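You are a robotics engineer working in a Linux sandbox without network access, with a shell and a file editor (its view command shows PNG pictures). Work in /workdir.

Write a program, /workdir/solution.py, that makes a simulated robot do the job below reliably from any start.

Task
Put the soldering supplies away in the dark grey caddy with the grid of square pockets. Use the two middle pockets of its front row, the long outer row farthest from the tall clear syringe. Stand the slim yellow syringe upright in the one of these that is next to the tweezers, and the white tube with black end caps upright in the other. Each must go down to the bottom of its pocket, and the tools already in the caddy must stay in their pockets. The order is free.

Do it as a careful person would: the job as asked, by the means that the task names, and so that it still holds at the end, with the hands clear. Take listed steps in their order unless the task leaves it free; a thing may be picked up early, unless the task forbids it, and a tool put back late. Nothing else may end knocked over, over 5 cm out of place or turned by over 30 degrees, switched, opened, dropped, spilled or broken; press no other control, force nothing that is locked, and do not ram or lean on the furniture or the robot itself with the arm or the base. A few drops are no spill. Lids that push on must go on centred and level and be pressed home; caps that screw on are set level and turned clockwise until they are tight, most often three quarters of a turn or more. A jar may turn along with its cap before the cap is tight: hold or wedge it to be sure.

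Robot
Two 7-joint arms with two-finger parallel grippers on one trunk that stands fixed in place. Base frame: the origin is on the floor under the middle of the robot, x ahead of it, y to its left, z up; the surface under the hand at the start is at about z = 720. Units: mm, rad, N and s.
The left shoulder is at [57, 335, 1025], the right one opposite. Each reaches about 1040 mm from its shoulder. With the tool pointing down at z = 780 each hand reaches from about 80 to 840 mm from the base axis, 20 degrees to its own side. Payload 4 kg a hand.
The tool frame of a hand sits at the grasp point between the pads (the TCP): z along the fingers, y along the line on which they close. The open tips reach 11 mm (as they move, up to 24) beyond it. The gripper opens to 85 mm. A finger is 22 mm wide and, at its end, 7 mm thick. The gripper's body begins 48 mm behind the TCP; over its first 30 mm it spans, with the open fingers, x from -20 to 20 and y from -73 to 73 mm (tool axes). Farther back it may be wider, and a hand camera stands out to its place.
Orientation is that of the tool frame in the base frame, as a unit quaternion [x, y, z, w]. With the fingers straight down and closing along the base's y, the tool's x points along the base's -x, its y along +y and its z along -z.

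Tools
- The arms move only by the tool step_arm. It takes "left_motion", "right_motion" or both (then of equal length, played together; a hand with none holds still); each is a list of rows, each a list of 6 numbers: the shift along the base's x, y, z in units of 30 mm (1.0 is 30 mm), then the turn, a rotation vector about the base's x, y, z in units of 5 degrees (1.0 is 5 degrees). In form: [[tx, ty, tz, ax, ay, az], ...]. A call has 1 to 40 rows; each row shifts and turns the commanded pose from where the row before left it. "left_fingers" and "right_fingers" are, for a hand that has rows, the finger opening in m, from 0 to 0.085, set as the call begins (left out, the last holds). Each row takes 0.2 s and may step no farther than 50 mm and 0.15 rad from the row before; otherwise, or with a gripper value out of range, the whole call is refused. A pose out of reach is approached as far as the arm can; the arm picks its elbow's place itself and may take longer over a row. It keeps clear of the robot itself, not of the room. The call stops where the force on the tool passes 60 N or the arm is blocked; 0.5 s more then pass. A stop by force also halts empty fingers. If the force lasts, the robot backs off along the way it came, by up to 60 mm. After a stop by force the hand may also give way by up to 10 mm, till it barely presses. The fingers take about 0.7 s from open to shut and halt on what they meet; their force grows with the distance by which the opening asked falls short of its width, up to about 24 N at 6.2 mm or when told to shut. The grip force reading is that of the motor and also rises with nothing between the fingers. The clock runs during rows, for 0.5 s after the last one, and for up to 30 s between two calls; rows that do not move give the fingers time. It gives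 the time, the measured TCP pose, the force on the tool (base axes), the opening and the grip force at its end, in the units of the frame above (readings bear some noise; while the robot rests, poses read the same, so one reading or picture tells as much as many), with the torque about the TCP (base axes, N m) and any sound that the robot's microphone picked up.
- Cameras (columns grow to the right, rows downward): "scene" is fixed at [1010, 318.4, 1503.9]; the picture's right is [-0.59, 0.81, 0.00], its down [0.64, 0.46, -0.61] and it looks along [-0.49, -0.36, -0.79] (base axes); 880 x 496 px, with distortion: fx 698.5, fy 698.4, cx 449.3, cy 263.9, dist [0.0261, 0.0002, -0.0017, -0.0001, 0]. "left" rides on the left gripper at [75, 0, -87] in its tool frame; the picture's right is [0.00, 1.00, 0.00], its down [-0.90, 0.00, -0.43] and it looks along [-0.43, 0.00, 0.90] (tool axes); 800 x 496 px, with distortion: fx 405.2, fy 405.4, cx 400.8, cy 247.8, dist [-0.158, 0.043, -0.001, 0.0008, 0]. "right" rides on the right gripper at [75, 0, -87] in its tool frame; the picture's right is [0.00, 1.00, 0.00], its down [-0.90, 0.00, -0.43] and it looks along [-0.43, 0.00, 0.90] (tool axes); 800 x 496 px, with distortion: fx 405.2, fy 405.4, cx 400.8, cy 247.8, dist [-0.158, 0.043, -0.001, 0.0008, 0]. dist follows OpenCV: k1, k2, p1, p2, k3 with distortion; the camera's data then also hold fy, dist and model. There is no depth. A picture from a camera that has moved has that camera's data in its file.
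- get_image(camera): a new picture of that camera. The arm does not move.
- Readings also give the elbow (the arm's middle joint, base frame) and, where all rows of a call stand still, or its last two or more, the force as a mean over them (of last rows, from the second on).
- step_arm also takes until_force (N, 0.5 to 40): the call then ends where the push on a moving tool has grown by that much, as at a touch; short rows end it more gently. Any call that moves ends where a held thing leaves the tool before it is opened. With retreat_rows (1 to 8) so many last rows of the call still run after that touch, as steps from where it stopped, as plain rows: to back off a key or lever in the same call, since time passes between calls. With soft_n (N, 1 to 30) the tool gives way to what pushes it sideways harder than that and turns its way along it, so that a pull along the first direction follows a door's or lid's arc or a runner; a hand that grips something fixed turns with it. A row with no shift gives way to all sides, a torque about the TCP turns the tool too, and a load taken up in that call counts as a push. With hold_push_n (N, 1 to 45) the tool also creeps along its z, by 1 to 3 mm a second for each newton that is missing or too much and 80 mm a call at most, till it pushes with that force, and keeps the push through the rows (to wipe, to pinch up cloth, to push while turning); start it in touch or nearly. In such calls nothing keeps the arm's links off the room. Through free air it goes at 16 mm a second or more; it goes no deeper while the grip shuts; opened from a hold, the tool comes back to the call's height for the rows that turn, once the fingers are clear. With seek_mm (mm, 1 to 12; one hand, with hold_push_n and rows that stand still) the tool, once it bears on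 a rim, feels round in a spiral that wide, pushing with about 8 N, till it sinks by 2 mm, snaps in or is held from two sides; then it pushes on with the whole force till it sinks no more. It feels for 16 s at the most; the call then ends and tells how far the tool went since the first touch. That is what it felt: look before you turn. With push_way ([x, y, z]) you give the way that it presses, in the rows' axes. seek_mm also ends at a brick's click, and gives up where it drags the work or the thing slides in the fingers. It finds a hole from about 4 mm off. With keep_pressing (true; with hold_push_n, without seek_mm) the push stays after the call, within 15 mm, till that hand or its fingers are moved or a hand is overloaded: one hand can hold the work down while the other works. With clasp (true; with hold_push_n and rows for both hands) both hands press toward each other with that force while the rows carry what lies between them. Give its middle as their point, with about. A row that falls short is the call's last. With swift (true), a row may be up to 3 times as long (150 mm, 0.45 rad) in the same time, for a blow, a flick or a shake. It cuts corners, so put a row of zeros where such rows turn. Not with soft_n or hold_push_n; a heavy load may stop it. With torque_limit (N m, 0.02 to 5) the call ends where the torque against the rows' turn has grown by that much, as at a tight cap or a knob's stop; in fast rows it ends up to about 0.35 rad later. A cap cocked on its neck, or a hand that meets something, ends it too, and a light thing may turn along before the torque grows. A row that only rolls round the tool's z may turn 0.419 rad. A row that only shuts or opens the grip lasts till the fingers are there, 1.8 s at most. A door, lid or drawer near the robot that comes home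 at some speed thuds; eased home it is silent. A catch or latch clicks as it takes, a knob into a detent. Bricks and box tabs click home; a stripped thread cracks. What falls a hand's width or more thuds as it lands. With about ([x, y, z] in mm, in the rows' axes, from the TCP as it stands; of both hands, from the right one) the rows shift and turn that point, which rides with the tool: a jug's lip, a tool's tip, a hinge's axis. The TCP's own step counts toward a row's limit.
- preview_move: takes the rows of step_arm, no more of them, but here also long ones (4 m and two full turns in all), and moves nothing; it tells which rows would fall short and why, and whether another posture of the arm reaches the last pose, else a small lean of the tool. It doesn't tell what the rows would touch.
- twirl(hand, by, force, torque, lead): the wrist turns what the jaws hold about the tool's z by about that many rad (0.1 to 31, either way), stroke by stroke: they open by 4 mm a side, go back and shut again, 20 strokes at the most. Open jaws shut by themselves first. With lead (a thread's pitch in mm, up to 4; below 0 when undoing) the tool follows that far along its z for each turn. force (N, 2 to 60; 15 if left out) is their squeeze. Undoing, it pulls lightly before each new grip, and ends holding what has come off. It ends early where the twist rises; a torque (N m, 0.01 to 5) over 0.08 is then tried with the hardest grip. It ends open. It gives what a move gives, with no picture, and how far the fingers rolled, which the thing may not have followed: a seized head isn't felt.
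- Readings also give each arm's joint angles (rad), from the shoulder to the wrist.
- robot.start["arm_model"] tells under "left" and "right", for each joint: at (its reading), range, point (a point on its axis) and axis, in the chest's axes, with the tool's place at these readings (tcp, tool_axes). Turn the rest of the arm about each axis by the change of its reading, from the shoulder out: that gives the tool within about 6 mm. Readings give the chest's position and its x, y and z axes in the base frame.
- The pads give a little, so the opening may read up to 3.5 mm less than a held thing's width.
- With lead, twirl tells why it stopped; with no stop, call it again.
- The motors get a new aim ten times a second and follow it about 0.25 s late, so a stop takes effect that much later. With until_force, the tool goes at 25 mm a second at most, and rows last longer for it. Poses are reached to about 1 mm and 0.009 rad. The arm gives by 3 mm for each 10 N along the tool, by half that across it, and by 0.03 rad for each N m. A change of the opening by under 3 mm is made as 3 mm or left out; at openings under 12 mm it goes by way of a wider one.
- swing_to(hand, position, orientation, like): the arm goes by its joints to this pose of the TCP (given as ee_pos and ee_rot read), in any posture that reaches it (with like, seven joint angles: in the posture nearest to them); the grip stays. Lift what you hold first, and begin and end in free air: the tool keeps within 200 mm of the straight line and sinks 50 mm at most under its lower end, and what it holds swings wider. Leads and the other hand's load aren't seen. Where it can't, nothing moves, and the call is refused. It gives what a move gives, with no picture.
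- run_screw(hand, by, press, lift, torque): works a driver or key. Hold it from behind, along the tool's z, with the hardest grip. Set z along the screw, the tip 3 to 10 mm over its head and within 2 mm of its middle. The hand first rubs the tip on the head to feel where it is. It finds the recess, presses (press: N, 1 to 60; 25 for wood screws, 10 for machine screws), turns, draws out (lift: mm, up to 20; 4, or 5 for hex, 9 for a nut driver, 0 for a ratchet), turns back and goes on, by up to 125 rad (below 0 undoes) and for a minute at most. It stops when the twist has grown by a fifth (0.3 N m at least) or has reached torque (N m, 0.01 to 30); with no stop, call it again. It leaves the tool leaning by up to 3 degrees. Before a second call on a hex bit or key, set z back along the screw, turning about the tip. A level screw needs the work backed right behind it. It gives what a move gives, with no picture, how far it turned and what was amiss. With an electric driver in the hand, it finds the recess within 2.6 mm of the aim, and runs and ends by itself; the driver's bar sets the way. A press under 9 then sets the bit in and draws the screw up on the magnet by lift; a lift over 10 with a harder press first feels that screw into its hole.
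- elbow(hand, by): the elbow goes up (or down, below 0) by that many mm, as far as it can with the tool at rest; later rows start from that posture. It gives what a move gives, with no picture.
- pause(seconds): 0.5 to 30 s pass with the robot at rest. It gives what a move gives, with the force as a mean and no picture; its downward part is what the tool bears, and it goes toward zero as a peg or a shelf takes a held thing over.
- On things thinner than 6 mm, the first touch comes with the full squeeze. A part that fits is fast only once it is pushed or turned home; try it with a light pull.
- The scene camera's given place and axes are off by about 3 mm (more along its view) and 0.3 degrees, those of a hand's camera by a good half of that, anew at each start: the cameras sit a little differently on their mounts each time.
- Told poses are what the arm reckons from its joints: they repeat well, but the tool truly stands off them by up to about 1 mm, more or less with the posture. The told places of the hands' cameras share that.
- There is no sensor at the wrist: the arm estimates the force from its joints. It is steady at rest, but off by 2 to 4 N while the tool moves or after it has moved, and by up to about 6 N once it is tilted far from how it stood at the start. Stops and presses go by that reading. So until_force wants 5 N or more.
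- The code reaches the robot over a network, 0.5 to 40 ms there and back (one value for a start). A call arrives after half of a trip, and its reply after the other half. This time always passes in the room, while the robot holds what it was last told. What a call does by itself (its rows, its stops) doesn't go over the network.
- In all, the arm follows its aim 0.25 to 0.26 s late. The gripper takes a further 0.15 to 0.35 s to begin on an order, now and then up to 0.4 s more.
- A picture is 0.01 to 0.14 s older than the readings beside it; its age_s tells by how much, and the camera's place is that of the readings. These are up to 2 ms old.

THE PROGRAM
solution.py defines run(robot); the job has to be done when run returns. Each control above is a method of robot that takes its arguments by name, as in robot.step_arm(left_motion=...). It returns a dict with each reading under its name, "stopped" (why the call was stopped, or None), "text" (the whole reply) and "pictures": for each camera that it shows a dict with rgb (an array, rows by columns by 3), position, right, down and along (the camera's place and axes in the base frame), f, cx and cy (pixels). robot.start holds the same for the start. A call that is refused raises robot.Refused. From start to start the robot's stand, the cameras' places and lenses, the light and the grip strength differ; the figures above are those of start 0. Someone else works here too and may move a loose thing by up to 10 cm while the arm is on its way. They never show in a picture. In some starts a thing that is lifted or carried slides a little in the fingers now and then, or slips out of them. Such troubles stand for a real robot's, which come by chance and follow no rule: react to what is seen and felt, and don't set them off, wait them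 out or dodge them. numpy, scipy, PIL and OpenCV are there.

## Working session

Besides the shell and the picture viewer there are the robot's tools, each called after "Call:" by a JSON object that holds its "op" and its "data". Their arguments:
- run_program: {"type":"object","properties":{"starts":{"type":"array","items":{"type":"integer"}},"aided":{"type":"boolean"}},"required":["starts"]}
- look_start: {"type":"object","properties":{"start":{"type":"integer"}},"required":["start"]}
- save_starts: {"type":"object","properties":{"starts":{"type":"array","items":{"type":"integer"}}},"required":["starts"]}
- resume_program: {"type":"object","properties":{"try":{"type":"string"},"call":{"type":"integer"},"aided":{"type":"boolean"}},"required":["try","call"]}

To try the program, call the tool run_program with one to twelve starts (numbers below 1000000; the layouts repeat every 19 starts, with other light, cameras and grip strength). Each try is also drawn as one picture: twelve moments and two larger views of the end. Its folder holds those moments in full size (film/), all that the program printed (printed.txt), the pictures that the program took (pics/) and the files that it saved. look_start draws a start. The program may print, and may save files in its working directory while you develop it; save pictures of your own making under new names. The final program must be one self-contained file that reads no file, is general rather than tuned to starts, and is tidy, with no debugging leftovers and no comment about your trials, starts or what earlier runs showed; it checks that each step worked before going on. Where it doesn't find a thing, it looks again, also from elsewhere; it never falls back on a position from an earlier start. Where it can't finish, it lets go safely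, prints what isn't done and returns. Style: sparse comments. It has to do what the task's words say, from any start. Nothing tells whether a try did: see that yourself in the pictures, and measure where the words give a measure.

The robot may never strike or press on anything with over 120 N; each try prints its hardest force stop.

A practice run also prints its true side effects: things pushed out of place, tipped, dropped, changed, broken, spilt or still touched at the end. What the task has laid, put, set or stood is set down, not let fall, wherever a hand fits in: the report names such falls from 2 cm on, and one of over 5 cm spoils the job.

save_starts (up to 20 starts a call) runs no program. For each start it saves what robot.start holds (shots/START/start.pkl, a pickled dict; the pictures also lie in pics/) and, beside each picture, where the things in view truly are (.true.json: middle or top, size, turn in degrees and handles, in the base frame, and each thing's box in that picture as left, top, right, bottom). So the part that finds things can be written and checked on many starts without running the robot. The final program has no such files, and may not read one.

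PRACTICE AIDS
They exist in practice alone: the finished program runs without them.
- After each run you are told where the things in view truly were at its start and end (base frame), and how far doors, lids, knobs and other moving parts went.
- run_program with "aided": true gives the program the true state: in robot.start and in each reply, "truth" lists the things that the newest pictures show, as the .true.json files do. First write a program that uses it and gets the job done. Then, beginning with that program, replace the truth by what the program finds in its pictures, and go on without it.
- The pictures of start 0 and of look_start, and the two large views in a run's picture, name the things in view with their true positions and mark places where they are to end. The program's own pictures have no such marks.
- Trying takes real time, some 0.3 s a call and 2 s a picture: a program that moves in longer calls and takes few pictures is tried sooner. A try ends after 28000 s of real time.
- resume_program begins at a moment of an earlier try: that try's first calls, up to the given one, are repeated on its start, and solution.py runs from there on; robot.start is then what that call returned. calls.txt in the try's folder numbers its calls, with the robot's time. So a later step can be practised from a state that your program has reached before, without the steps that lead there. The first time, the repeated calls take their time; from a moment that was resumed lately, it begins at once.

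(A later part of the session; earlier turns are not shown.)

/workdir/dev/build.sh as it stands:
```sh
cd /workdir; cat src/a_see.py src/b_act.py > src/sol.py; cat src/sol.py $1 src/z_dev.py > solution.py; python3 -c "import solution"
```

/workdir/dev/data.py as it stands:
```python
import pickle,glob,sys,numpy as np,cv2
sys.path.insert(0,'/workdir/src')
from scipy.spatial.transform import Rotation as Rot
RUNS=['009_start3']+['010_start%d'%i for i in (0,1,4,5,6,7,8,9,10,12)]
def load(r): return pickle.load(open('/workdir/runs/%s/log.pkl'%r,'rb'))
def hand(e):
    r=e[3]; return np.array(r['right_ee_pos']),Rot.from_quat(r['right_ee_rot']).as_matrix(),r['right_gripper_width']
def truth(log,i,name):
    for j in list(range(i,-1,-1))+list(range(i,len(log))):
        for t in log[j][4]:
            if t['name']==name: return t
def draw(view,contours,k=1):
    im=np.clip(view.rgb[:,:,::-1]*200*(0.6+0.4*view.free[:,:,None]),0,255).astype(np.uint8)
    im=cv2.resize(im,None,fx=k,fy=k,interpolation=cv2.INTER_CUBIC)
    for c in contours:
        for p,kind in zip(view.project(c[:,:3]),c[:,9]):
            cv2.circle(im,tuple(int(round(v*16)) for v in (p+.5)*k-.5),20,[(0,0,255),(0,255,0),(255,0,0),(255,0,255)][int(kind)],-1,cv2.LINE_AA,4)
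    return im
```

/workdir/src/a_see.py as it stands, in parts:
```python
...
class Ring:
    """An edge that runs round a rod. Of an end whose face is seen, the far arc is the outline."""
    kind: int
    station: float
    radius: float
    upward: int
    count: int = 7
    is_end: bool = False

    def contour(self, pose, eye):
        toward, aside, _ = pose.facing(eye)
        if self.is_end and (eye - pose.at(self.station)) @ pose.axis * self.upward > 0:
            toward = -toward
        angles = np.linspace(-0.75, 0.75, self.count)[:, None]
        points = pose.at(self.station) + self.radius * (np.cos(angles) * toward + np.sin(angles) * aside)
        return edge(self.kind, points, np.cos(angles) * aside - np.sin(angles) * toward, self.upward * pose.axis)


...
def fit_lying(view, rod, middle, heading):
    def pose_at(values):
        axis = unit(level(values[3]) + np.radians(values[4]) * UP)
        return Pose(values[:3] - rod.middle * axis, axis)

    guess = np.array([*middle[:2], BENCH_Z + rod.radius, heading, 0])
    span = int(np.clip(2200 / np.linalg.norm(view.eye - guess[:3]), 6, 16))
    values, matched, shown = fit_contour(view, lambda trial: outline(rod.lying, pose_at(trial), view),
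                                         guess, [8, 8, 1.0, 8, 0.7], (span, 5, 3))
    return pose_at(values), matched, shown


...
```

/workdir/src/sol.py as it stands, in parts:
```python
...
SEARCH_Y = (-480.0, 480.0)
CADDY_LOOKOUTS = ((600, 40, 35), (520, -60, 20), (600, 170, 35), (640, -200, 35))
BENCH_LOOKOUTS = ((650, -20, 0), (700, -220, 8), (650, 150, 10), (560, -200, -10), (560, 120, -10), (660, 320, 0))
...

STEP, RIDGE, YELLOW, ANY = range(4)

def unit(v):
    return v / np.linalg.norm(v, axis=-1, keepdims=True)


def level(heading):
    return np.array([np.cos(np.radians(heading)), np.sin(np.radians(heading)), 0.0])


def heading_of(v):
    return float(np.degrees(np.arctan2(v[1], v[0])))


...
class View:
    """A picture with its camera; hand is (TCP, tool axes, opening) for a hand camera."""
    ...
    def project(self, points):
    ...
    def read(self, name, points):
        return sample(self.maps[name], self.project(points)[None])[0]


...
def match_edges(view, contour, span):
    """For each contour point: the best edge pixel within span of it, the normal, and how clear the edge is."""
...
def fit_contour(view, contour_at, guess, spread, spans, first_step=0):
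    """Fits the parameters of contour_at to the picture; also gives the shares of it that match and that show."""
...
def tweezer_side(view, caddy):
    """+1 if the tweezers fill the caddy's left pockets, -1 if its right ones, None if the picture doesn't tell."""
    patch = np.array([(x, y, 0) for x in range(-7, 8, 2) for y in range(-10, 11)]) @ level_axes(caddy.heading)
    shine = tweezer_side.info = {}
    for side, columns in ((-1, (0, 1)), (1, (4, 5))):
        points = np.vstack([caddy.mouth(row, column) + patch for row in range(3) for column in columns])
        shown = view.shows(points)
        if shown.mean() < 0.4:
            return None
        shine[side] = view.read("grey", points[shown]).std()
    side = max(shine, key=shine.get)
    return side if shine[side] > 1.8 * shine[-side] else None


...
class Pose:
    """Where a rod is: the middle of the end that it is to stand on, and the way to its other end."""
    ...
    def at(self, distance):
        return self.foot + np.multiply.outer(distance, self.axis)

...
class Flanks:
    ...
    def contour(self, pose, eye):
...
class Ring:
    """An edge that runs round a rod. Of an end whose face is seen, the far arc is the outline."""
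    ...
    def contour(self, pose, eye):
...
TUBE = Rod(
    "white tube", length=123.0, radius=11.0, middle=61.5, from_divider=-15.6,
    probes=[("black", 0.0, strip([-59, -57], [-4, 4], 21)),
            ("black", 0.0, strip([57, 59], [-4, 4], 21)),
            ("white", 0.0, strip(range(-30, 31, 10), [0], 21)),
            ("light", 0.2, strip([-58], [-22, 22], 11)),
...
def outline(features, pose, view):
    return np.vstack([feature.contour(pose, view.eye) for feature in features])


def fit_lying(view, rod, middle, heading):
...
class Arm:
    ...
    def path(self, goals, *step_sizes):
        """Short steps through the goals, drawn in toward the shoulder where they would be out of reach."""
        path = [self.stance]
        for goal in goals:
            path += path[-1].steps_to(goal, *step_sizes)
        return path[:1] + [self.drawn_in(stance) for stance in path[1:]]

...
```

View /workdir/runs/018_start1/film.png

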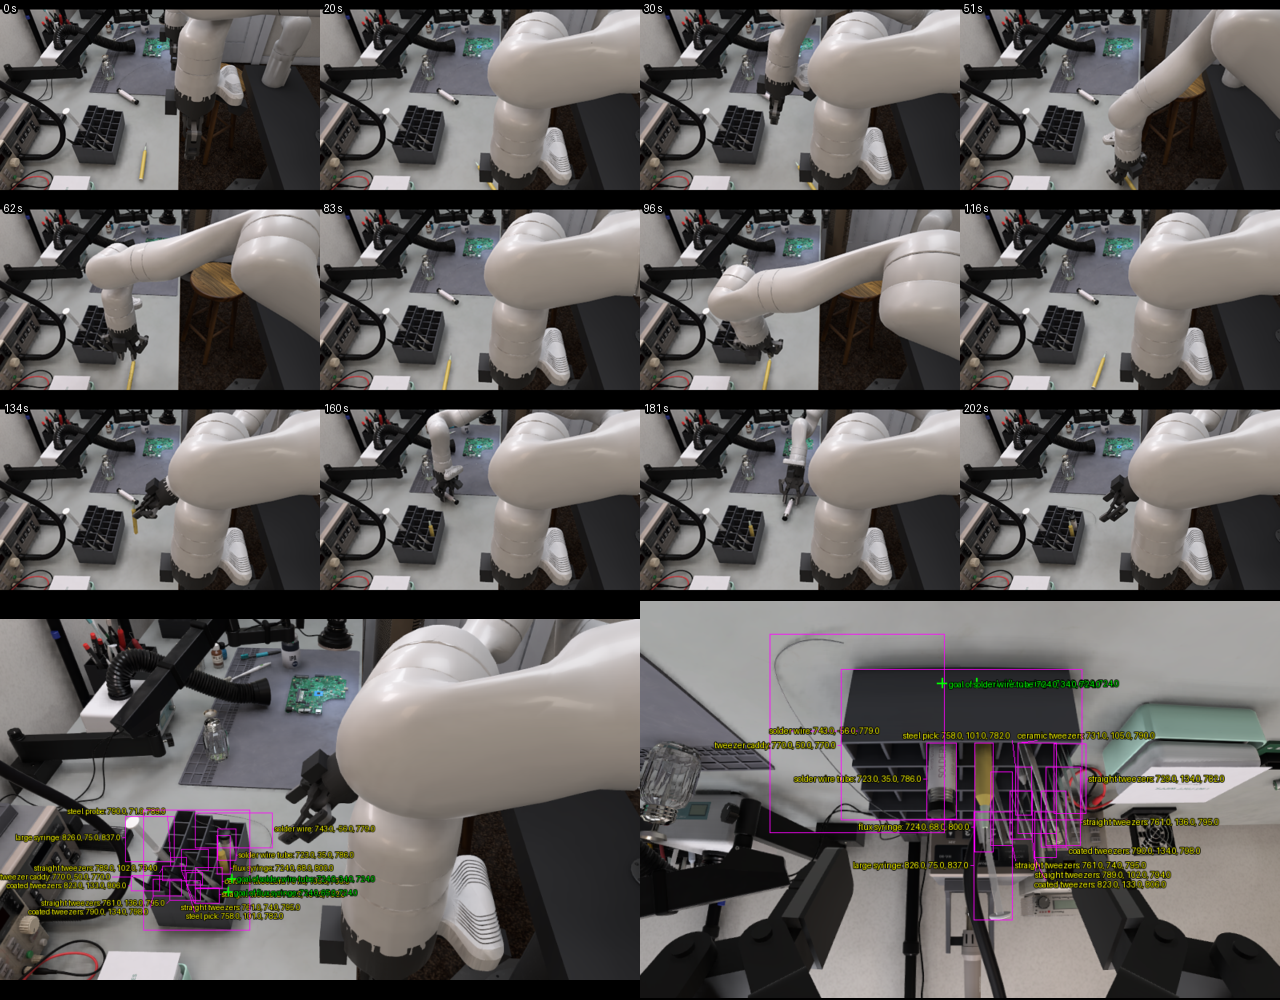

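```bash
cd /workdir && grep -n "prepared" -A200 runs/018_start4/trace.txt | grep -E "PLAN|find_lying|S\[|T\[|prepared" | cut -c1-170 | head -60; echo; grep -n "prepared" -A30 runs/018_start6/trace.txt | grep -E "PLAN|find_lying|S\[|T\[|prepared" | cut -c1-170 | head
```

```text
27:---- prepared [('S', (-100, 165), -90)]
34-      find_lying (([671.3, 269.6, 726.3], -90.5, 89.5), [(1.0, 1.0), (0.63, 1.0), (0.6, 1.0)])
37-   PLAN shift left [671. 211. 744.] 89 0 59.0 36.0 -> [622. 230. 744.] 80 1.2
40-      find_lying (([671.5, 272.9, 725.9], -90.4, 89.6), [(1.0, 1.0), (0.68, 1.0)])
43-      find_lying (([671.4, 272.8, 725.7], -90.4, 89.6), [(1.0, 1.0), (0.68, 1.0)])
46-54.7 l n2 [671.2, 213.4, 745.1] h90 p0 w13.7 f[0, 0, -1]  S[671, 195, 727, 0, 90] 
47-55.6 l n2 [670.9, 213.5, 773.5] h90 p0 w13.7 f[0, 0, 0]  S[671, 195, 756, 0, 90] 
48-56.7 l n3 [622.5, 230.0, 771.1] h80 p-0 w13.7 f[-1, -1, -1]  S[619, 212, 753, -10, 90] 
49-59.8 l n16 [622.9, 229.6, 744.8] h80 p0 w13.7 f[-1, 0, 0] TOUCH S[619, 211, 727, -10, 90] 
50-61.1 l n2 [622.9, 229.7, 744.8] h80 p-0 w25.9 f[0, 0, 0]  S[621, 211, 727, -10, 90] 
54-   PLAN stand right [614. 184. 745.] -100 -45 106.0 36.0 -> [718.  68. 811.] 0 1.1
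57-      find_lying (([635.3, 287.6, 725.8], -100.1, 89.7), [(1.0, 1.0), (0.68, 1.0)])
60-      find_lying (([635.5, 287.7, 726.0], -100.1, 89.8), [(1.0, 1.0), (0.68, 1.0)])
66-79.2 r n2 [616.3, 183.8, 774.5] h-100 p-45 w13.7 f[1, -2, -1]  S[621, 212, 756, -10, 90] 
67-84.1 r n22 [621.0, 67.8, 910.9] h0 p45 w13.7 f[2, 0, -2]  S[640, 68, 883, 97, 0] 
71-86.1 r n4 [705.9, 68.0, 911.6] h-0 p44 w13.7 f[0, -1, -2]  S[725, 68, 883, 96, 1] 
75-93.6 r n34 [707.0, 67.6, 828.1] h0 p44 w13.7 f[1, -2, -1] TOUCH S[725, 68, 800, 96, 1] 
76-94.9 r n2 [707.0, 67.6, 828.1] h0 p44 w21.6 f[1, -2, -2]  S[724, 68, 800, 96, 0] 
85-      find_lying (([673.3, -160.9, 730.8], -37.5, 89.4), [(0.97, 1.0), (0.71, 1.0), (0.63, 1.0)])
87-   PLAN shift right [ 722. -198.  744.] -38 0 61.5 44.0 -> [ 623. -130.  744.] -100 0.6
90-      find_lying (([673.3, -161.6, 730.2], -37.4, 89.5), [(1.0, 1.0), (0.74, 1.0)])
93-      find_lying (([772.0, -236.5, 730.6], 142.6, 89.8), [(0.78, 1.0), (0.75, 1.0), (0.74, 1.0)])
96-   PLAN stand right [ 688. -172.  745.] -217 -45 106.0 44.0 -> [718.  34. 812.] 0 2.4
99-      find_lying (([674.4, -161.2, 731.2], -37.3, 89.5), [(1.0, 1.0), (0.74, 1.0)])
102-   PLAN shift right [ 723. -198.  744.] -37 0 61.5 44.0 -> [ 623. -130.  744.] -100 0.6
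105-      find_lying (([673.4, -161.6, 730.4], -37.5, 89.6), [(1.0, 1.0), (0.75, 1.0)])
108-      find_lying (([673.0, -161.3, 731.0], -37.4, 89.3), [(0.85, 1.0), (0.77, 1.0), (0.76, 1.0)])
112-130.8 r n2 [721.8, -198.0, 774.2] h-37 p0 w21.6 f[0, 0, 0]  T[722, -198, 761, 52, 92] 
113-133.6 r n11 [622.0, -130.5, 771.6] h-100 p0 w21.2 f[3, -2, 1]  T[622, -131, 759, -11, 92] 
114-136.5 r n16 [623.9, -129.5, 744.6] h-99 p-0 w21.2 f[1, -1, 3] TOUCH T[624, -129, 732, -10, 91] 
115-137.8 r n2 [623.9, -129.6, 744.6] h-99 p-0 w34.4 f[0, -1, 3]  T[624, -129, 731, -10, 90] 
118-   PLAN stand right [ 615. -174.  745.] -100 -45 106.0 44.0 -> [718.  34. 812.] 0 1.1
121-      find_lying (([634.2, -67.7, 729.4], -99.5, 89.6), [(1.0, 1.0), (0.77, 1.0)])
124-      find_lying (([634.2, -67.7, 729.3], -99.4, 89.5), [(1.0, 1.0), (0.75, 1.0)])
130-150.1 r n2 [616.7, -172.0, 773.0] h-100 p-45 w21.6 f[-1, -2, -4]  T[624, -129, 759, -10, 90] 
131-155.0 r n22 [624.8, 33.9, 911.7] h-0 p45 w21.6 f[2, -1, -2]  T[639, 35, 868, 75, 178] 
135-156.5 r n4 [711.2, 32.5, 911.4] h0 p45 w21.6 f[0, -1, -2]  T[725, 33, 867, 75, 179] 
139-163.6 r n34 [710.1, 34.4, 830.5] h0 p45 w21.6 f[1, 0, 1] TOUCH T[724, 35, 786, 75, 179] 
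140-164.9 r n2 [710.0, 33.1, 830.6] h0 p45 w28.4 f[1, 0, -1]  T[723, 34, 786, 75, 180] 

34:---- prepared [('S', (-130, 150), -98, 45)]
41-      find_lying (([699.1, 310.9, 726.7], -98.2, 89.9), [(1.0, 1.0), (0.85, 1.0), (0.71, 1.0)])
43-   PLAN stand right [684. 206. 745.] -98 -45 106.0 36.0 -> [766. 118. 812.] 0 1.1
46-      find_lying (([701.2, 311.1, 726.7], -98.1, 90.0), [(1.0, 1.0), (0.68, 1.0)])
49-      find_lying (([701.3, 311.0, 726.7], -98.1, 90.0), [(1.0, 1.0), (0.68, 1.0)])
52-75.8 r n2 [686.4, 205.9, 746.0] h-98 p-45 w13.5 f[1, 0, -1]  S[690, 235, 727, -7, 90] 
55-76.9 r n2 [685.6, 205.6, 774.7] h-98 p-45 w13.5 f[2, 1, -1]  S[690, 235, 755, -7, 90] 
56-82.1 r n23 [668.8, 119.7, 912.3] h-0 p45 w13.5 f[-4, 0, 0]  S[688, 119, 883, 83, 1] 
60-83.7 r n4 [754.6, 119.4, 912.0] h0 p45 w13.5 f[-3, 0, -1]  S[774, 119, 883, 83, 2] 
64-90.9 r n34 [754.8, 120.6, 829.2] h0 p45 w13.5 f[-2, -1, 1] TOUCH S[774, 120, 800, 83, 1] 
```

```bash
cd /workdir && sed -n 86,110p runs/018_start4/trace.txt | cut -c1-150; ls dev; cat dev/sheet.py; sed -n 1,30p dev/t_h3.py
```

```text
   preview 6 every row is in reach
   PLAN shift right [ 722. -198.  744.] -38 0 61.5 44.0 -> [ 623. -130.  744.] -100 0.6
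103.5 r n9 [722.3, -199.8, 853.9] h-38 p-0 w43.9 f[2, -2, -1]  G[835, -335, 771, -110, 0] 
   pic 15 right 
      find_lying (([673.3, -161.6, 730.2], -37.4, 89.5), [(1.0, 1.0), (0.74, 1.0)])
104.9 r n4 [722.1, -198.1, 779.5] h-38 p-0 w43.9 f[1, 0, -1]  
   pic 16 right 
      find_lying (([772.0, -236.5, 730.6], 142.6, 89.8), [(0.78, 1.0), (0.75, 1.0), (0.74, 1.0)])
106.9 r n4 [721.8, -197.5, 849.3] h-38 p0 w43.9 f[2, 1, -1]  
   preview 16 every row is in reach
   PLAN stand right [ 688. -172.  745.] -217 -45 106.0 44.0 -> [718.  34. 812.] 0 2.4
113.4 r n30 [687.1, -171.1, 855.4] h142 p-45 w43.9 f[4, -1, 0]  
   pic 17 right 
      find_lying (([674.4, -161.2, 731.2], -37.3, 89.5), [(1.0, 1.0), (0.74, 1.0)])
114.4 r n2 [687.0, -171.4, 854.9] h143 p-45 w43.9 f[4, 0, 1]  
   preview 10 every row is in reach
   PLAN shift right [ 723. -198.  744.] -37 0 61.5 44.0 -> [ 623. -130.  744.] -100 0.6
121.5 r n30 [724.9, -197.7, 855.4] h-37 p-0 w43.9 f[0, 2, 2]  
   pic 18 right 
      find_lying (([673.4, -161.6, 730.4], -37.5, 89.6), [(1.0, 1.0), (0.75, 1.0)])
123.0 r n4 [723.5, -199.1, 778.2] h-38 p0 w43.9 f[3, 0, 1]  
   pic 19 right 
      find_lying (([673.0, -161.3, 731.0], -37.4, 89.3), [(0.85, 1.0), (0.77, 1.0), (0.76, 1.0)])
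127.2 r n19 [721.7, -197.0, 742.3] h-37 p0 w43.6 f[1, 0, 1] TOUCH 
128.1 r n2 [721.5, -198.5, 745.4] h-37 p0 w43.9 f[2, 0, 0]  
build.sh
cal2.py
cal_caddy.py
cal_coil.py
cal_rod.py
cam.py
cases.py
data.py
kin.py
mounts.pkl
prep.py
probe1.py
probe2.py
sheet.py
summ.py
t1.py
t2.py
t3.py
t4.py
t_find.py
t_h2.py
t_h3.py
t_held.py
t_plan.py
t_tray.py
tr.sh
x.py
import sys,pickle,cv2,numpy as np
log=pickle.load(open(sys.argv[1]+'/log.pkl','rb'))
ims=[]
for i in map(int,sys.argv[2:]):
    im=np.ascontiguousarray(log[i][2]['rgb'][:,:800,::-1]); cv2.putText(im,f'{i} {log[i][0]}',(5,25),0,.8,(0,0,255),2); ims.append(im)
if len(ims)%2: ims.append(ims[0]*0)
cv2.imwrite('my/z.png',np.vstack([np.hstack(ims[i:i+2]) for i in range(0,len(ims),2)]))
from data import *
import re,time,importlib
from multiprocessing import Pool
cv2.setNumThreads(1)
M=importlib.import_module(sys.argv[1])
def cases(r):
    L=open('/workdir/runs/%s/trace.txt'%r).read().splitlines(); log=load(r); out=[]
    rng=np.random.default_rng(1)
    for a,b in zip(L,L[1:]):
        if 'find_held (([' in b and 'right' in a:
            i=int(a.split()[1]); (foot,h,t),_=eval(b.split('find_held')[1])
            if t>45: continue
            ax=M.level(h)*np.sin(np.radians(t))+M.UP*np.cos(np.radians(t)); P=M.Pose(np.array(foot),ax)
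            p,R,w=hand(log[i]); rod=M.SYRINGE if w<17 else M.TUBE; v=M.View(log[i][2],(p,R,w))
            for k in range(6):
                sl,sw=rng.uniform(-8,8),rng.uniform(-20,20)
                st=(p-P.foot)@ax-9; piv=st+rng.uniform(-6,6)
                ax2=Rot.from_rotvec(R[:,1]*np.radians(sw)).apply(ax); E=M.Pose(P.at(piv)-(piv+sl)*ax2,ax2)
                t0=time.process_time(); f=M.find_held(v,rod,E,(p-E.foot)@ax2-9,R[:,1])
                out.append((r,i,rod.name[0],99 if f is None else np.linalg.norm(f.foot-P.foot),M.find_held.info[2],time.process_time()-t0,sl,sw))
    return out
if __name__=='__main__':
    res=sum(Pool(4).map(cases,['012_start%d'%i for i in range(13,25)]),[])
    for k in 'yw':
        e=np.array([x[3:6] for x in res if x[2]==k]); print(k,len(e),'err pct',np.percentile(e[:,0],[50,90,97,100]).round(1),'match',np.percentile(e[:,1],[0,5,50]).round(2),'t',e[:,2].mean().round(2))
    print([(x[0][9:],x[1],x[2],*np.round([x[3],x[4],x[6],x[7]],2).tolist()) for x in res if x[3]>4][:12])
```

```bash
cd /workdir && python3 dev/sheet.py runs/018_start4 15 16 18 19; cat dev/data.py; sed -n 1,40p dev/t_find.py
```

```text
import pickle,glob,sys,numpy as np,cv2
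sys.path.insert(0,'/workdir/src')
from scipy.spatial.transform import Rotation as Rot
RUNS=['009_start3']+['010_start%d'%i for i in (0,1,4,5,6,7,8,9,10,12)]
def load(r): return pickle.load(open('/workdir/runs/%s/log.pkl'%r,'rb'))
def hand(e):
    r=e[3]; return np.array(r['right_ee_pos']),Rot.from_quat(r['right_ee_rot']).as_matrix(),r['right_gripper_width']
def truth(log,i,name):
    for j in list(range(i,-1,-1))+list(range(i,len(log))):
        for t in log[j][4]:
            if t['name']==name: return t
def draw(view,contours,k=1):
    im=np.clip(view.rgb[:,:,::-1]*200*(0.6+0.4*view.free[:,:,None]),0,255).astype(np.uint8)
    im=cv2.resize(im,None,fx=k,fy=k,interpolation=cv2.INTER_CUBIC)
    for c in contours:
        for p,kind in zip(view.project(c[:,:3]),c[:,9]):
            cv2.circle(im,tuple(int(round(v*16)) for v in (p+.5)*k-.5),20,[(0,0,255),(0,255,0),(255,0,0),(255,0,255)][int(kind)],-1,cv2.LINE_AA,4)
    return im
from data import *
from a_see import *
import time,json
np.set_printoptions(precision=1,suppress=True,linewidth=220)
def rod(v,cls,t,h):
    t0=time.time(); p=find_lying(v,cls); dt=time.time()-t0
    if t is None: return 'n/a' if p is None else 'FALSE?'
    c=np.array(t['centre'])
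    good=[m for q,m,s in find_lying.fits if np.linalg.norm(q.at(cls.length/2)-c)<12 and q.axis@level(h)>.9]
    flip=[m for q,m,s in find_lying.fits if np.linalg.norm(q.at(cls.middle)-c)<30 and q.axis@level(h)<-.9]
    other=[m for q,m,s in find_lying.fits if np.linalg.norm(q.at(cls.middle)-c)>30]
    return '%s %.2f/%.2f/%.2f'%('NONE' if p is None else '%4.1f'%np.linalg.norm(p.at(cls.length/2)-c)+('' if p.axis@level(h)>.9 else 'FLIP'),max(good+[0]),max(flip+[0]),max(other+[0]))
def cad(v,t):
    c=find_caddy(v)
    return 'NONE' if c is None else '%.1f'%np.linalg.norm(c.origin-np.array(t['centre'])+[0,0,50])
for r in RUNS:
    log=load(r); V={i:View(log[i][2],hand(log[i])) for i in (0,1,2,4,10,11,13,14,15,17,23)}
    print(r[4:],'C',[cad(V[i],truth(log,i,'tweezer caddy')) for i in (0,4,14,17,23)],'S',[rod(V[i],Syringe,truth(log,i,'flux syringe'),-90) for i in (0,1,2)])
    print('      T',[rod(V[i],Tube,truth(log,i,'solder wire tube'),-38 if i<13 else -100) for i in (0,4,10,11,13,14,15)])
t0=time.time();find_caddy(V[0]);t1=time.time();find_lying(V[0],Tube);print(t1-t0,time.time()-t1)
for s in range(19):
    st=pickle.load(open('shots/%d/start.pkl'%s,'rb')); T={}
    for f in glob.glob('shots/%d/pics/*.true.json'%s):
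        d=json.load(open(f)); 
        for t in (d if isinstance(d,list) else d['things']): T[t['name']]=t
    out=[]
    for cam in ('right','left','scene'):
        v=View(st['pictures'][cam],None if cam=='scene' else (np.array(st[cam+'_ee_pos']),Rot.from_quat(st[cam+'_ee_rot']).as_matrix(),85))
        out.append('%s S %s T %s'%(cad(v,dict(centre=np.array(T['flux syringe']['centre'])+[160,-74,43])),rod(v,Syringe,T.get('flux syringe'),-90),rod(v,Tube,T.get('solder wire tube'),-38)))
    print(s,' | '.join(out))
```

View /workdir/my/z.png

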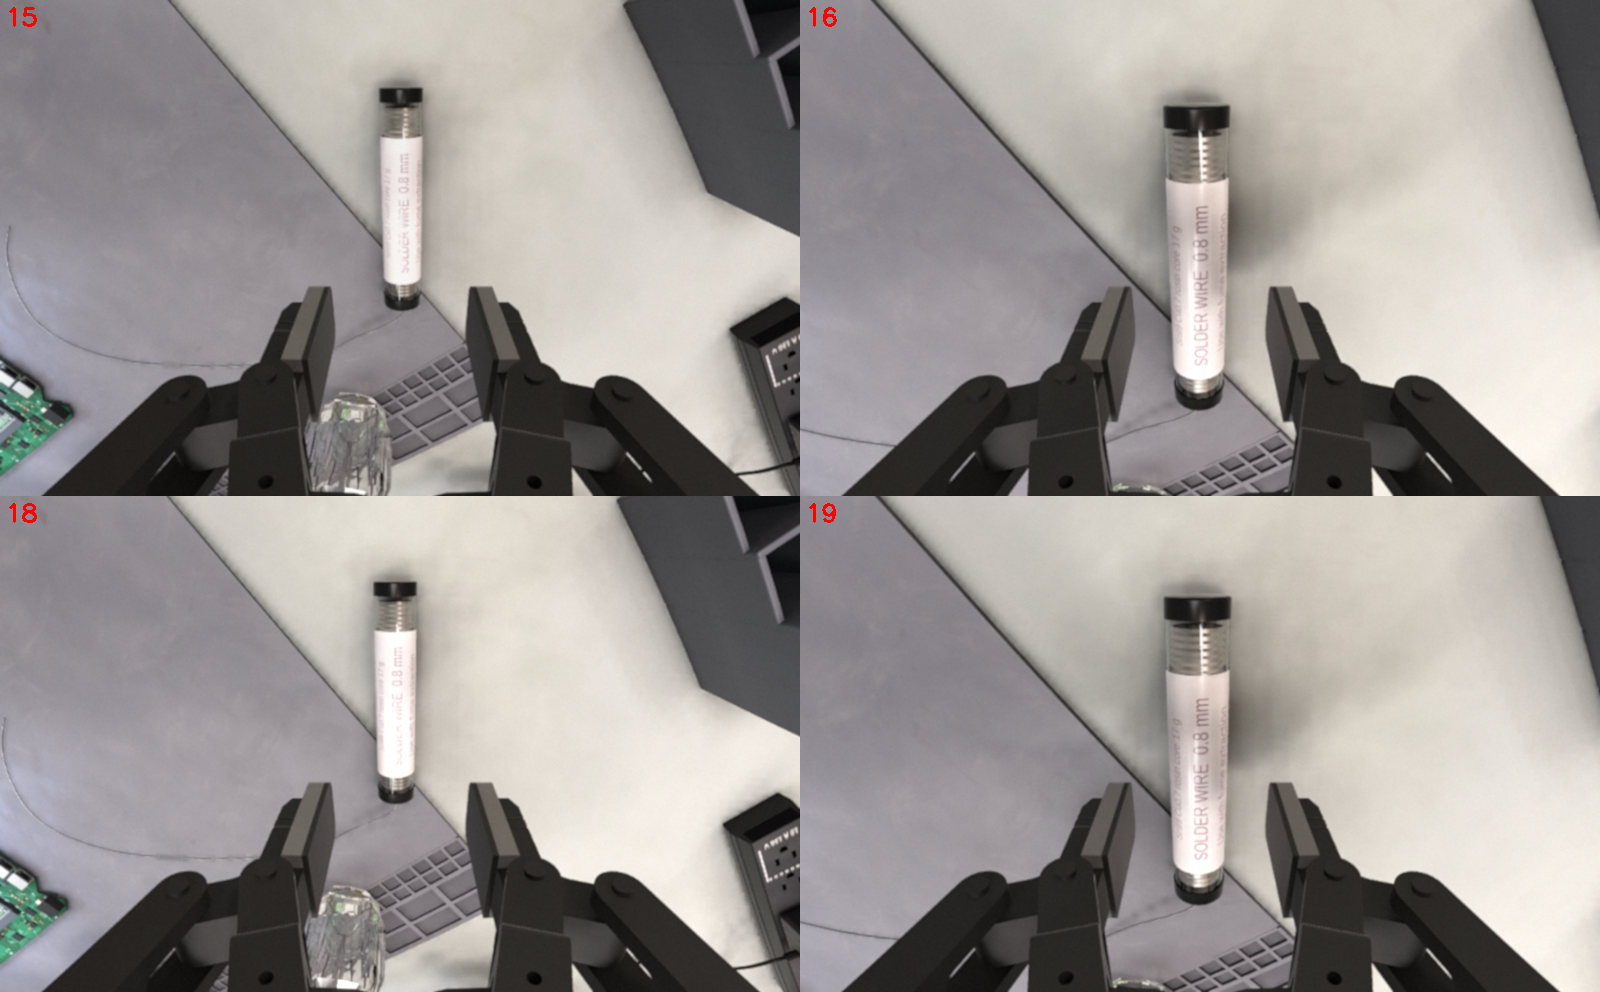

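```bash
cd /workdir && cat > dev/t5.py <<'E'
from data import *
import sol as M
np.set_printoptions(precision=1,suppress=True,linewidth=220)
log=load('018_start4'); ims=[]
E=M.Pose(np.array([673.3,-161.6,730.2]),M.level(-37.4))
for i in (16,19):
    v=M.View(log[i][2],hand(log[i]))
    for sp in (None,):
        p,m,s=M.fit_lying(v,M.TUBE,E.at(61.5),-37.4)
        c=M.outline(M.TUBE.lying,p,v); t,n,cl=M.match_edges(v,c,3); e=((v.project(c[:,:3])-t)*n).sum(1)
        print(i,p.foot,p.axis,m); k=0
        for f in M.TUBE.lying:
            n_=len(f.contour(p,v.eye)); print('  ',f, '\n     ',cl[k:k+n_],e[k:k+n_]); k+=n_
        ims.append(draw(v,[c],3)[240:1280,1000:1400])
cv2.imwrite('/workdir/my/z.png',np.hstack(ims))
E
cd dev && python3 t5.py; grep -h -B2 "find_lying" ../runs/01[2-8]_start*/trace.txt | grep find_lying | python3 -c "
import sys,collections
c=collections.Counter()
for l in sys.stdin:
    p,f=eval(l.split('find_lying')[1]); c[(p is not None, round(f[0][0]*20)/20 if f else 0)]+=1
print(sorted(c.items()))"
```

```text
16 [ 673.5 -161.3  730.6] [ 0.8 -0.6  0. ] 0.8195333480834961
   Flanks(kind=0, start=(29, 10.8), end=(100, 10.8), count=10, inward=1) 
      [1.  1.  1.  1.  1.  1.  1.  1.  1.  1.  1.  1.  1.  0.6 1.  1.  1.  1.  1.  1. ] [-0.2  0.   0.1  0.2  0.2  0.5 -0.   0.2  0.  -0.1  0.   0.1  0.2  0.1 -0.  -0.1  0.1 -0.1 -0.  -0. ]
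   Ring(kind=0, station=23.6, radius=10.8, upward=1, count=7, is_end=False) 
      [1. 1. 1. 1. 1. 1. 1.] [1.6 1.5 2.9 2.  1.7 1.6 1.6]
   Ring(kind=0, station=105.1, radius=10.8, upward=-1, count=7, is_end=False) 
      [1.  1.  1.  0.3 1.  1.  1. ] [ 0.   0.1  0.1 -0.1  0.1  0.1  0.2]
   Ring(kind=0, station=0, radius=10.8, upward=-1, count=7, is_end=True) 
      [1. 1. 1. 0. 1. 1. 1.] [2.5 2.9 3.1 7.1 3.4 2.9 2.3]
   Flanks(kind=0, start=(2, 10.8), end=(5, 10.8), count=2, inward=-1) 
      [1. 1. 1. 1.] [0.3 0.4 0.3 0.3]
   Ring(kind=0, station=122.8, radius=10.8, upward=1, count=7, is_end=True) 
      [1. 1. 1. 1. 1. 1. 1.] [ 0.1  0.1  0.   0.1 -0.1 -0.  -0.1]
   Flanks(kind=0, start=(118, 10.8), end=(121, 10.8), count=2, inward=-1) 
      [1. 1. 1. 1.] [-0.8  0.8 -0.8 -0. ]
19 [ 673.7 -161.9  730.5] [ 0.8 -0.6  0. ] 0.759666987827846
   Flanks(kind=0, start=(29, 10.8), end=(100, 10.8), count=10, inward=1) 
      [1.  1.  1.  1.  1.  1.  1.  1.  1.  1.  1.  1.  1.  0.6 1.  1.  1.  1.  1.  1. ] [-0.2  0.1  0.3  0.1  0.2  0.4  0.2  0.2  0.3 -0.1 -0.   0.1  0.1  0.1 -0.1 -0.1  0.2 -0.   0.   0.1]
   Ring(kind=0, station=23.6, radius=10.8, upward=1, count=7, is_end=False) 
      [1. 1. 0. 1. 1. 1. 1.] [2.5 2.3 7.5 2.8 2.6 2.7 2.6]
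   Ring(kind=0, station=105.1, radius=10.8, upward=-1, count=7, is_end=False) 
      [1.  1.  1.  0.6 1.  1.  1. ] [-0.  -0.1  0.   3.3  0.3 -0.   0.2]
   Ring(kind=0, station=0, radius=10.8, upward=-1, count=7, is_end=True) 
      [1. 1. 1. 1. 1. 1. 1.] [0.9 1.6 1.8 1.7 1.8 1.7 0.9]
   Flanks(kind=0, start=(2, 10.8), end=(5, 10.8), count=2, inward=-1) 
      [1. 1. 1. 1.] [0.3 0.4 0.3 0.1]
   Ring(kind=0, station=122.8, radius=10.8, upward=1, count=7, is_end=True) 
      [1. 1. 1. 1. 1. 1. 1.] [ 0.1  0.1 -0.  -0.1 -0.2  0.  -0.1]
   Flanks(kind=0, start=(118, 10.8), end=(121, 10.8), count=2, inward=-1) 
      [1. 1. 1. 1.] [-1.   0.4 -0.7 -0. ]
[((False, 0), 3), ((False, 0.35), 1), ((False, 0.45), 1), ((False, 0.9), 2), ((False, 0.95), 1), ((False, 1.0), 7), ((True, 0.8), 4), ((True, 0.85), 7), ((True, 0.9), 25), ((True, 0.95), 56), ((True, 1.0), 497)]
```

View /workdir/my/z.png

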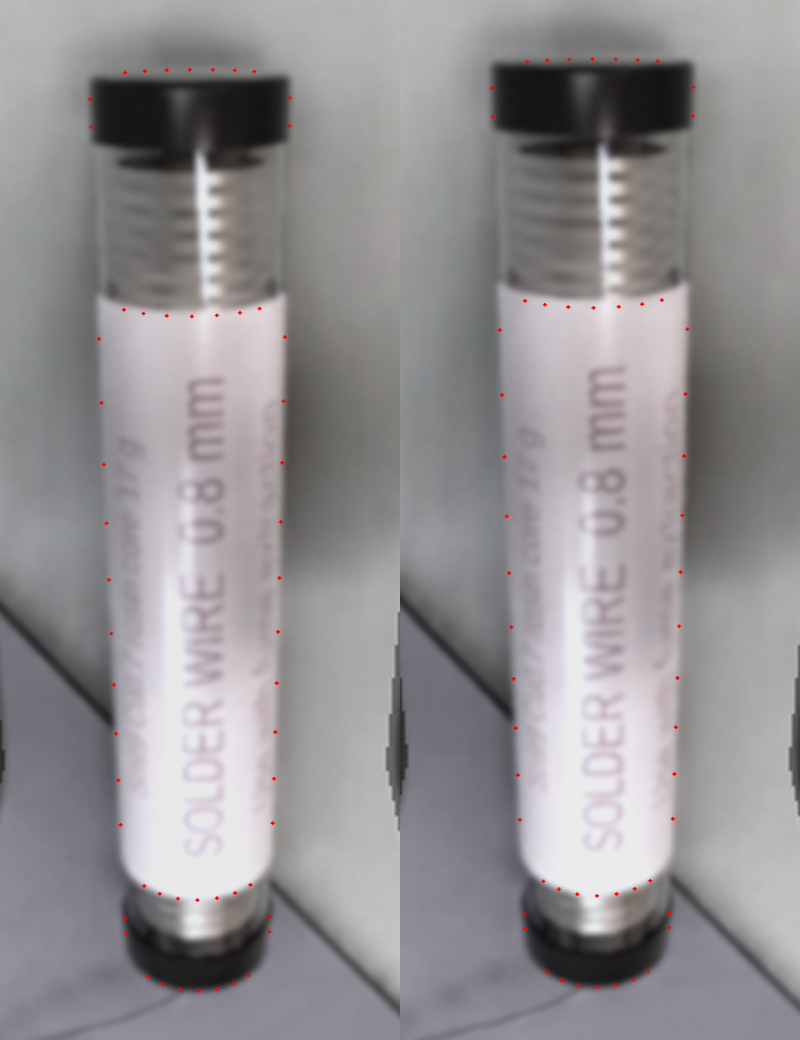

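```bash
cd /workdir && cat > dev/t6.py <<'E'
from data import *
import sol as M, os
from multiprocessing import Pool
cv2.setNumThreads(1)
np.set_printoptions(precision=2,suppress=True,linewidth=220)
def views(r):
    L=open('/workdir/runs/%s/trace.txt'%r).read().splitlines(); log=load(r); out=[]
    for a,b in zip(L,L[1:]):
        if 'find_lying (([' in b and 'pic' in a and 'right' in a:
            i=int(a.split()[1]); (foot,h,t),f=eval(b.split('find_lying')[1])
            out.append((i,M.Pose(np.array(foot),M.level(h)),log[i]))
    return out
def case(r):
    out=[]
    for i,P,e in views(r):
        if P.foot[2]<728.8: continue
        v=M.View(e[2],hand(e))
        def pose_at(x):
            ax=M.unit(M.level(x[3])+np.radians(x[4])*M.UP); return M.Pose(x[:3]-61.5*ax,ax)
        def feats(x):
            f=list(M.TUBE.lying); f[3]=M.Ring(M.STEP,x[5],10.8,-1,is_end=True); f[5]=M.Ring(M.STEP,122.8+x[6],10.8,1,is_end=True); return f
        x,m,s=M.fit_contour(v,lambda x:M.outline(feats(x),pose_at(x),v),[*P.at(61.5)[:2],731,M.heading_of(P.axis),0,0,0],[8,8,1,8,.7,5,5],(6,4,3))
        p=pose_at(x); d=v.eye-p.foot; d2=v.eye-p.at(123)
        out.append((np.linalg.norm(v.eye-x[:3]),np.degrees(np.arcsin(M.unit(d)@p.axis)),np.degrees(np.arcsin(M.unit(d2)@p.axis)),x[5],x[6],x[2],x[4],m))
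    return out
if __name__=='__main__':
    rs=[os.path.basename(d) for d in glob.glob('/workdir/runs/01[2-8]_start*')]
    R=np.array(sum(Pool(4).map(case,rs),[])); R=R[R[:,-1]>.85]
    key=np.round(R[:,:2]/[60,20])
    for k in np.unique(key,axis=0):
        s=R[(key==k).all(1)]; print(len(s),s.mean(0),s.std(0)[3:])
E
cd dev && time python3 t6.py
```

```text
20 [147.5  -14.87 -53.12  -0.01  -1.96 732.69   1.24   0.93] [0.24 2.44 0.84 0.17 0.03]
16 [152.49  -4.36 -44.72   1.08  -0.44 733.16   1.09   0.98] [0.33 1.69 0.79 0.31 0.01]
8 [166.6   21.01 -19.48   0.16  -0.2  730.16  -0.11   0.99] [0.05 0.11 0.61 0.03 0.01]
37 [171.51  35.    -3.07   0.06   0.21 731.19  -0.03   1.  ] [0.19 0.14 0.85 0.27 0.  ]
22 [222.39 -17.37 -44.12  -0.06   1.34 731.76   0.75   0.93] [0.21 1.06 0.24 0.23 0.05]
18 [223.49  -2.46 -31.93   0.4    0.88 731.83   0.53   0.97] [0.22 0.83 0.24 0.19 0.05]
46 [243.92  23.74  -4.1    0.13   0.08 731.08  -0.1    1.  ] [0.24 0.29 0.58 0.17 0.  ]
2 [319.72  18.89  -2.51  -0.03  -0.44 731.32  -0.11   1.  ] [0.03 0.5  0.1  0.11 0.  ]
24 [388.09 -27.55 -42.35   0.2    1.6  731.21   0.47   0.95] [0.28 0.76 0.1  0.17 0.06]
21 [358.86  -5.88 -24.63   1.42  -0.31 730.84  -0.1    1.  ] [0.62 0.08 0.17 0.08 0.  ]
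12 [408.76 -32.59 -45.89   0.43   1.77 731.13   0.45   0.94] [0.24 0.91 0.06 0.15 0.05]
2 [390.17 -28.75 -43.28  -0.15   2.65 731.13   0.37   0.93] [0.11 0.51 0.05 0.17 0.06]
real	0m8.543s
user	0m14.104s
sys	0m1.450s
```

```bash
cd /workdir && cat > dev/t7.py <<'E'
from t6 import *
def case(r):
    out=[]
    for i,P,e in views(r):
        if P.foot[2]<728.8: continue
        if r=='018_start4' and i==16: P=M.Pose(P.at(123),-P.axis)
        v=M.View(e[2],hand(e)); h=M.heading_of(P.axis); rng=np.random.default_rng(i)
        c=P.at(61.5)+rng.normal(0,1,3)
        g=M.fit_lying(v,M.TUBE,c,h)[1]
        G=max([g]+[M.fit_lying(v,M.TUBE,c+s*P.axis,h)[1] for s in (-5,5)])
        F=max(M.fit_lying(v,M.TUBE,c+s*P.axis,h+180)[1] for s in (0,-5,5))
        out.append((np.linalg.norm(v.eye-c),np.degrees(np.arcsin(M.unit(v.eye-P.foot)@P.axis)),g,G,F,G-F))
    return out
if __name__=='__main__':
    rs=[os.path.basename(d) for d in glob.glob('/workdir/runs/01[2-8]_start*')]
    R=np.array(sum(Pool(4).map(case,rs),[]))
    key=np.round(R[:,:2]/[60,20])
    for k in np.unique(key,axis=0):
        s=R[(key==k).all(1)]; print('%3d'%len(s),s.mean(0)[:2].round(),'first',s[:,2].mean().round(2),s[:,2].min().round(2),'best',s[:,3].mean().round(2),s[:,3].min().round(2),'flip',s[:,4].max().round(2),'margin',s[:,5].min().round(2))
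    print(np.percentile(R[:,5],[0,2,10,50]),(R[:,2]<.88).mean())
E
cd dev && python3 t7.py
cd /workdir && python3 - <<'E'
s=open('src/a_see.py').read()
s=s.replace('''Of an end whose face is seen, the far arc is the outline."""''','''Of an end whose face is seen well, the far arc is the outline."""''')
s=s.replace("if self.is_end and (eye - pose.at(self.station)) @ pose.axis * self.upward > 0:","if self.is_end and unit(eye - pose.at(self.station)) @ pose.axis * self.upward > 0.16:")
open('src/a_see.py','w').write(s)
E
sh dev/build.sh; cd dev; python3 t7.py
cd /workdir; sed -i 's/guess, \[8, 8, 1.0, 8, 0.7\]/guess, [8, 8, 1.3, 8, 1.2]/' src/a_see.py; sh dev/build.sh; cd dev; python3 t7.py
```

```text
 17 [148. -16.] first 0.95 0.91 best 0.95 0.91 flip 0.78 margin 0.17
  5 [151. -17.] first 0.94 0.89 best 0.94 0.89 flip 0.77 margin 0.18
 17 [155.  -6.] first 0.88 0.76 best 0.89 0.77 flip 0.8 margin -0.01
 12 [165.  21.] first 0.74 0.16 best 0.74 0.19 flip 0.82 margin -0.06
 42 [171.  35.] first 0.91 0.19 best 0.91 0.23 flip 0.83 margin 0.0
 22 [224. -18.] first 0.98 0.93 best 0.98 0.93 flip 0.81 margin 0.12
 18 [224.  -3.] first 1.0 0.98 best 1.0 1.0 flip 0.78 margin 0.22
 49 [244.  24.] first 0.95 0.19 best 0.95 0.19 flip 0.83 margin -0.06
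  2 [320.  19.] first 1.0 1.0 best 1.0 1.0 flip 0.77 margin 0.23
 17 [388. -28.] first 0.99 0.95 best 0.99 0.96 flip 0.76 margin 0.22
 21 [359.  -6.] first 0.9 0.88 best 0.9 0.88 flip 0.78 margin 0.1
 12 [410. -33.] first 0.98 0.96 best 0.98 0.97 flip 0.74 margin 0.25
 11 [391. -29.] first 0.96 0.8 best 0.96 0.8 flip 0.8 margin 0.12
[-0.06 -0.01  0.11  0.21] 0.1510204081632653
 17 [148. -16.] first 0.95 0.91 best 0.95 0.91 flip 0.78 margin 0.17
  5 [151. -17.] first 0.94 0.89 best 0.94 0.89 flip 0.77 margin 0.18
 17 [155.  -6.] first 0.99 0.97 best 0.99 0.97 flip 0.79 margin 0.18
 12 [165.  21.] first 0.74 0.16 best 0.74 0.19 flip 0.82 margin -0.06
 42 [171.  35.] first 0.91 0.19 best 0.91 0.23 flip 0.83 margin 0.0
 22 [224. -18.] first 0.98 0.93 best 0.98 0.93 flip 0.81 margin 0.12
 18 [224.  -3.] first 1.0 1.0 best 1.0 1.0 flip 0.77 margin 0.23
 49 [244.  24.] first 0.95 0.19 best 0.95 0.19 flip 0.83 margin -0.06
  2 [320.  19.] first 1.0 1.0 best 1.0 1.0 flip 0.76 margin 0.24
 17 [388. -28.] first 0.99 0.95 best 0.99 0.96 flip 0.76 margin 0.22
 21 [359.  -6.] first 1.0 1.0 best 1.0 1.0 flip 0.77 margin 0.23
 12 [410. -33.] first 0.98 0.96 best 0.98 0.97 flip 0.74 margin 0.25
 11 [391. -29.] first 0.96 0.8 best 0.96 0.8 flip 0.8 margin 0.12
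[-0.06 -0.    0.17  0.23] 0.053061224489795916
 17 [148. -16.] first 0.95 0.91 best 0.95 0.91 flip 0.78 margin 0.15
  5 [151. -17.] first 0.94 0.9 best 0.94 0.9 flip 0.77 margin 0.18
 17 [155.  -6.] first 0.99 0.97 best 0.99 0.97 flip 0.79 margin 0.19
 12 [165.  21.] first 0.74 0.17 best 0.75 0.19 flip 0.82 margin -0.05
 42 [171.  35.] first 0.91 0.18 best 0.91 0.23 flip 0.84 margin -0.0
 22 [224. -18.] first 0.99 0.98 best 0.99 0.98 flip 0.81 margin 0.17
 18 [224.  -3.] first 1.0 1.0 best 1.0 1.0 flip 0.77 margin 0.23
 49 [244.  24.] first 0.95 0.19 best 0.95 0.19 flip 0.83 margin -0.06
  2 [320.  19.] first 1.0 1.0 best 1.0 1.0 flip 0.76 margin 0.24
 17 [388. -28.] first 0.99 0.96 best 0.99 0.96 flip 0.77 margin 0.23
 21 [359.  -6.] first 1.0 1.0 best 1.0 1.0 flip 0.77 margin 0.23
 12 [410. -33.] first 0.98 0.97 best 0.98 0.97 flip 0.76 margin 0.24
 11 [391. -29.] first 0.97 0.87 best 0.97 0.87 flip 0.77 margin 0.19
[-0.06 -0.    0.17  0.23] 0.053061224489795916
```

```bash
cd /workdir; sed -i 's/guess, \[8, 8, 1.3, 8, 1.2\]/guess, [8, 8, 1.0, 8, 1.2]/' src/a_see.py; sh dev/build.sh; cd dev; sed -i "s/        c=P.at(61.5)+rng/        if v.read('yellow',P.at(np.arange(20,90,5.))).mean()>.5: continue\n        c=P.at(61.5)+rng/" t7.py; python3 t7.py; python3 t_h3.py sol
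```

```text
 17 [148. -16.] first 0.95 0.91 best 0.95 0.91 flip 0.8 margin 0.16
  5 [151. -17.] first 0.94 0.9 best 0.94 0.9 flip 0.77 margin 0.18
 17 [155.  -6.] first 0.99 0.97 best 0.99 0.97 flip 0.79 margin 0.18
  8 [166.  21.] first 0.97 0.95 best 0.97 0.95 flip 0.82 margin 0.16
 37 [171.  35.] first 1.0 0.99 best 1.0 0.99 flip 0.83 margin 0.17
 22 [224. -18.] first 0.99 0.98 best 0.99 0.98 flip 0.81 margin 0.17
 18 [224.  -3.] first 1.0 1.0 best 1.0 1.0 flip 0.77 margin 0.23
 46 [244.  24.] first 1.0 0.98 best 1.0 0.98 flip 0.83 margin 0.17
  2 [320.  19.] first 1.0 1.0 best 1.0 1.0 flip 0.76 margin 0.24
 17 [388. -28.] first 0.99 0.96 best 0.99 0.96 flip 0.76 margin 0.23
 21 [359.  -6.] first 1.0 1.0 best 1.0 1.0 flip 0.77 margin 0.23
 12 [410. -33.] first 0.98 0.97 best 0.98 0.97 flip 0.76 margin 0.24
 11 [391. -29.] first 0.97 0.87 best 0.97 0.87 flip 0.77 margin 0.19
[0.16 0.16 0.18 0.23] 0.004291845493562232
y 132 err pct [0.1 0.2 0.2 0.3] match [0.9  0.91 0.98] t 0.49
w 132 err pct [0.1 0.2 0.2 0.5] match [0.91 0.92 0.95] t 0.71
[]
```

```bash
cd /workdir && python3 - <<'E'
s=open('src/a_see.py').read()
old=s[s.index('CADDY_LOOKOUTS ='):s.index('STEP, RIDGE')]
new='''CADDY_LOOKOUTS = ((600, 40, 35), (520, -60, 20), (600, 170, 35), (640, -200, 35))  # x, y, pitch
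BENCH_LOOKOUTS = ((650, -20, 0), (700, -220, 8), (650, 150, 10), (560, -200, -10), (560, 120, -10), (660, 320, 0))
# The caddy's body, its tweezers and its tall syringe, in its own axes with y toward the tweezers.
CADDY_BOXES = np.array([[(-64, -95, 0), (64, 95, 80)], [(-2, -95, 0), (64, 95, 100)],
                        [(-58, -30, 73), (85, 120, 158)], [(35, -10, 0), (100, 70, 210)]])
REACH = 724.0  # shoulder to wrist
WRIST_LENGTH = 310.0
MID_HEADING = 135.0
GRIP_STATION = 106.0
CARRY_HEIGHT = 28.0
PUSH = 90.0

'''
s=s.replace(old,new).replace('STEP, RIDGE, YELLOW, ANY = range(4)','STEP, RIDGE, YELLOW, ANY = range(4)  # kinds of edge')
open('src/a_see.py','w').write(s)
E
cat > dev/final.py <<'E'
import re
s=open('/workdir/src/a_see.py').read()+open('/workdir/src/b_act.py').read()
s=s.replace('shine = tweezer_side.info = {}','shine = {}')
s=''.join(l for l in s.splitlines(True) if not re.search(r'find_\w+\.(info|fits) =|^\s+first = matched$',l))
open('/workdir/solution.py','w').write(s)
E
sh dev/build.sh; python3 dev/final.py; diff src/sol.py solution.py; python3 -c "import solution"; python3 -m pyflakes solution.py 2>&1 | head; awk 'length>120{print FILENAME": "FNR}' solution.py; grep -n "#\|print\|open(" solution.py; python3 - <<'E'
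import ast,re
s=open('/workdir/solution.py').read(); t=ast.parse(s)
names={n.name for n in ast.walk(t) if isinstance(n,(ast.FunctionDef,ast.ClassDef))}|{n.id for n in ast.walk(t) if isinstance(n,ast.Name)}|{n.attr for n in ast.walk(t) if isinstance(n,ast.Attribute) and isinstance(n.ctx,ast.Store)}
print([n for n in names if len(re.findall(r'\b%s\b'%n,s))==1])
E
```

```text
275c275
<     shine = tweezer_side.info = {}
---
>     shine = {}
301d300
<     find_caddy.info = sorted({round(f[1], 2) for f in fits if f[2] > .4})[::-1][:4]
441d439
<         find_lying.fits = fits
448d445
<     find_lying.fits = fits
473d469
<     first = matched
487d482
<     find_held.info = (values.round(1), round(first, 2), round(matched, 2))
501d495
<     find_standing.info = max(fits, key=lambda f: f[1])
python3.13: No module named pyflakes
17:CADDY_LOOKOUTS = ((600, 40, 35), (520, -60, 20), (600, 170, 35), (640, -200, 35))  # x, y, pitch
19:# The caddy's body, its tweezers and its tall syringe, in its own axes with y toward the tweezers.
22:REACH = 724.0  # shoulder to wrist
29:STEP, RIDGE, YELLOW, ANY = range(4)  # kinds of edge
56:# ---------------------------------------------------------------- pictures
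209:# ---------------------------------------------------------------- the caddy
304:# ---------------------------------------------------------------- the two rods
395:# The tube's foot is the cap farther from the label. The wire leaves by the other and would keep it off the floor.
500:# ---------------------------------------------------------------- the arms
644:# ---------------------------------------------------------------- the job
677:    # ---- getting about
710:    # ---- finding things
752:    # ---- planning
840:    # ---- handling
956:                # The pocket's back wall is the higher one, so the height of the stop tells which wall was met.
992:            print(*(rod.name for rod in rods), setback, sep=": ")
1012:        print(f"Not done: the {rod.name} is not standing in its pocket.")
['next', 'enumerate', '__post_init__', 'Exception', 'staticmethod', 'bool', 'run']
```

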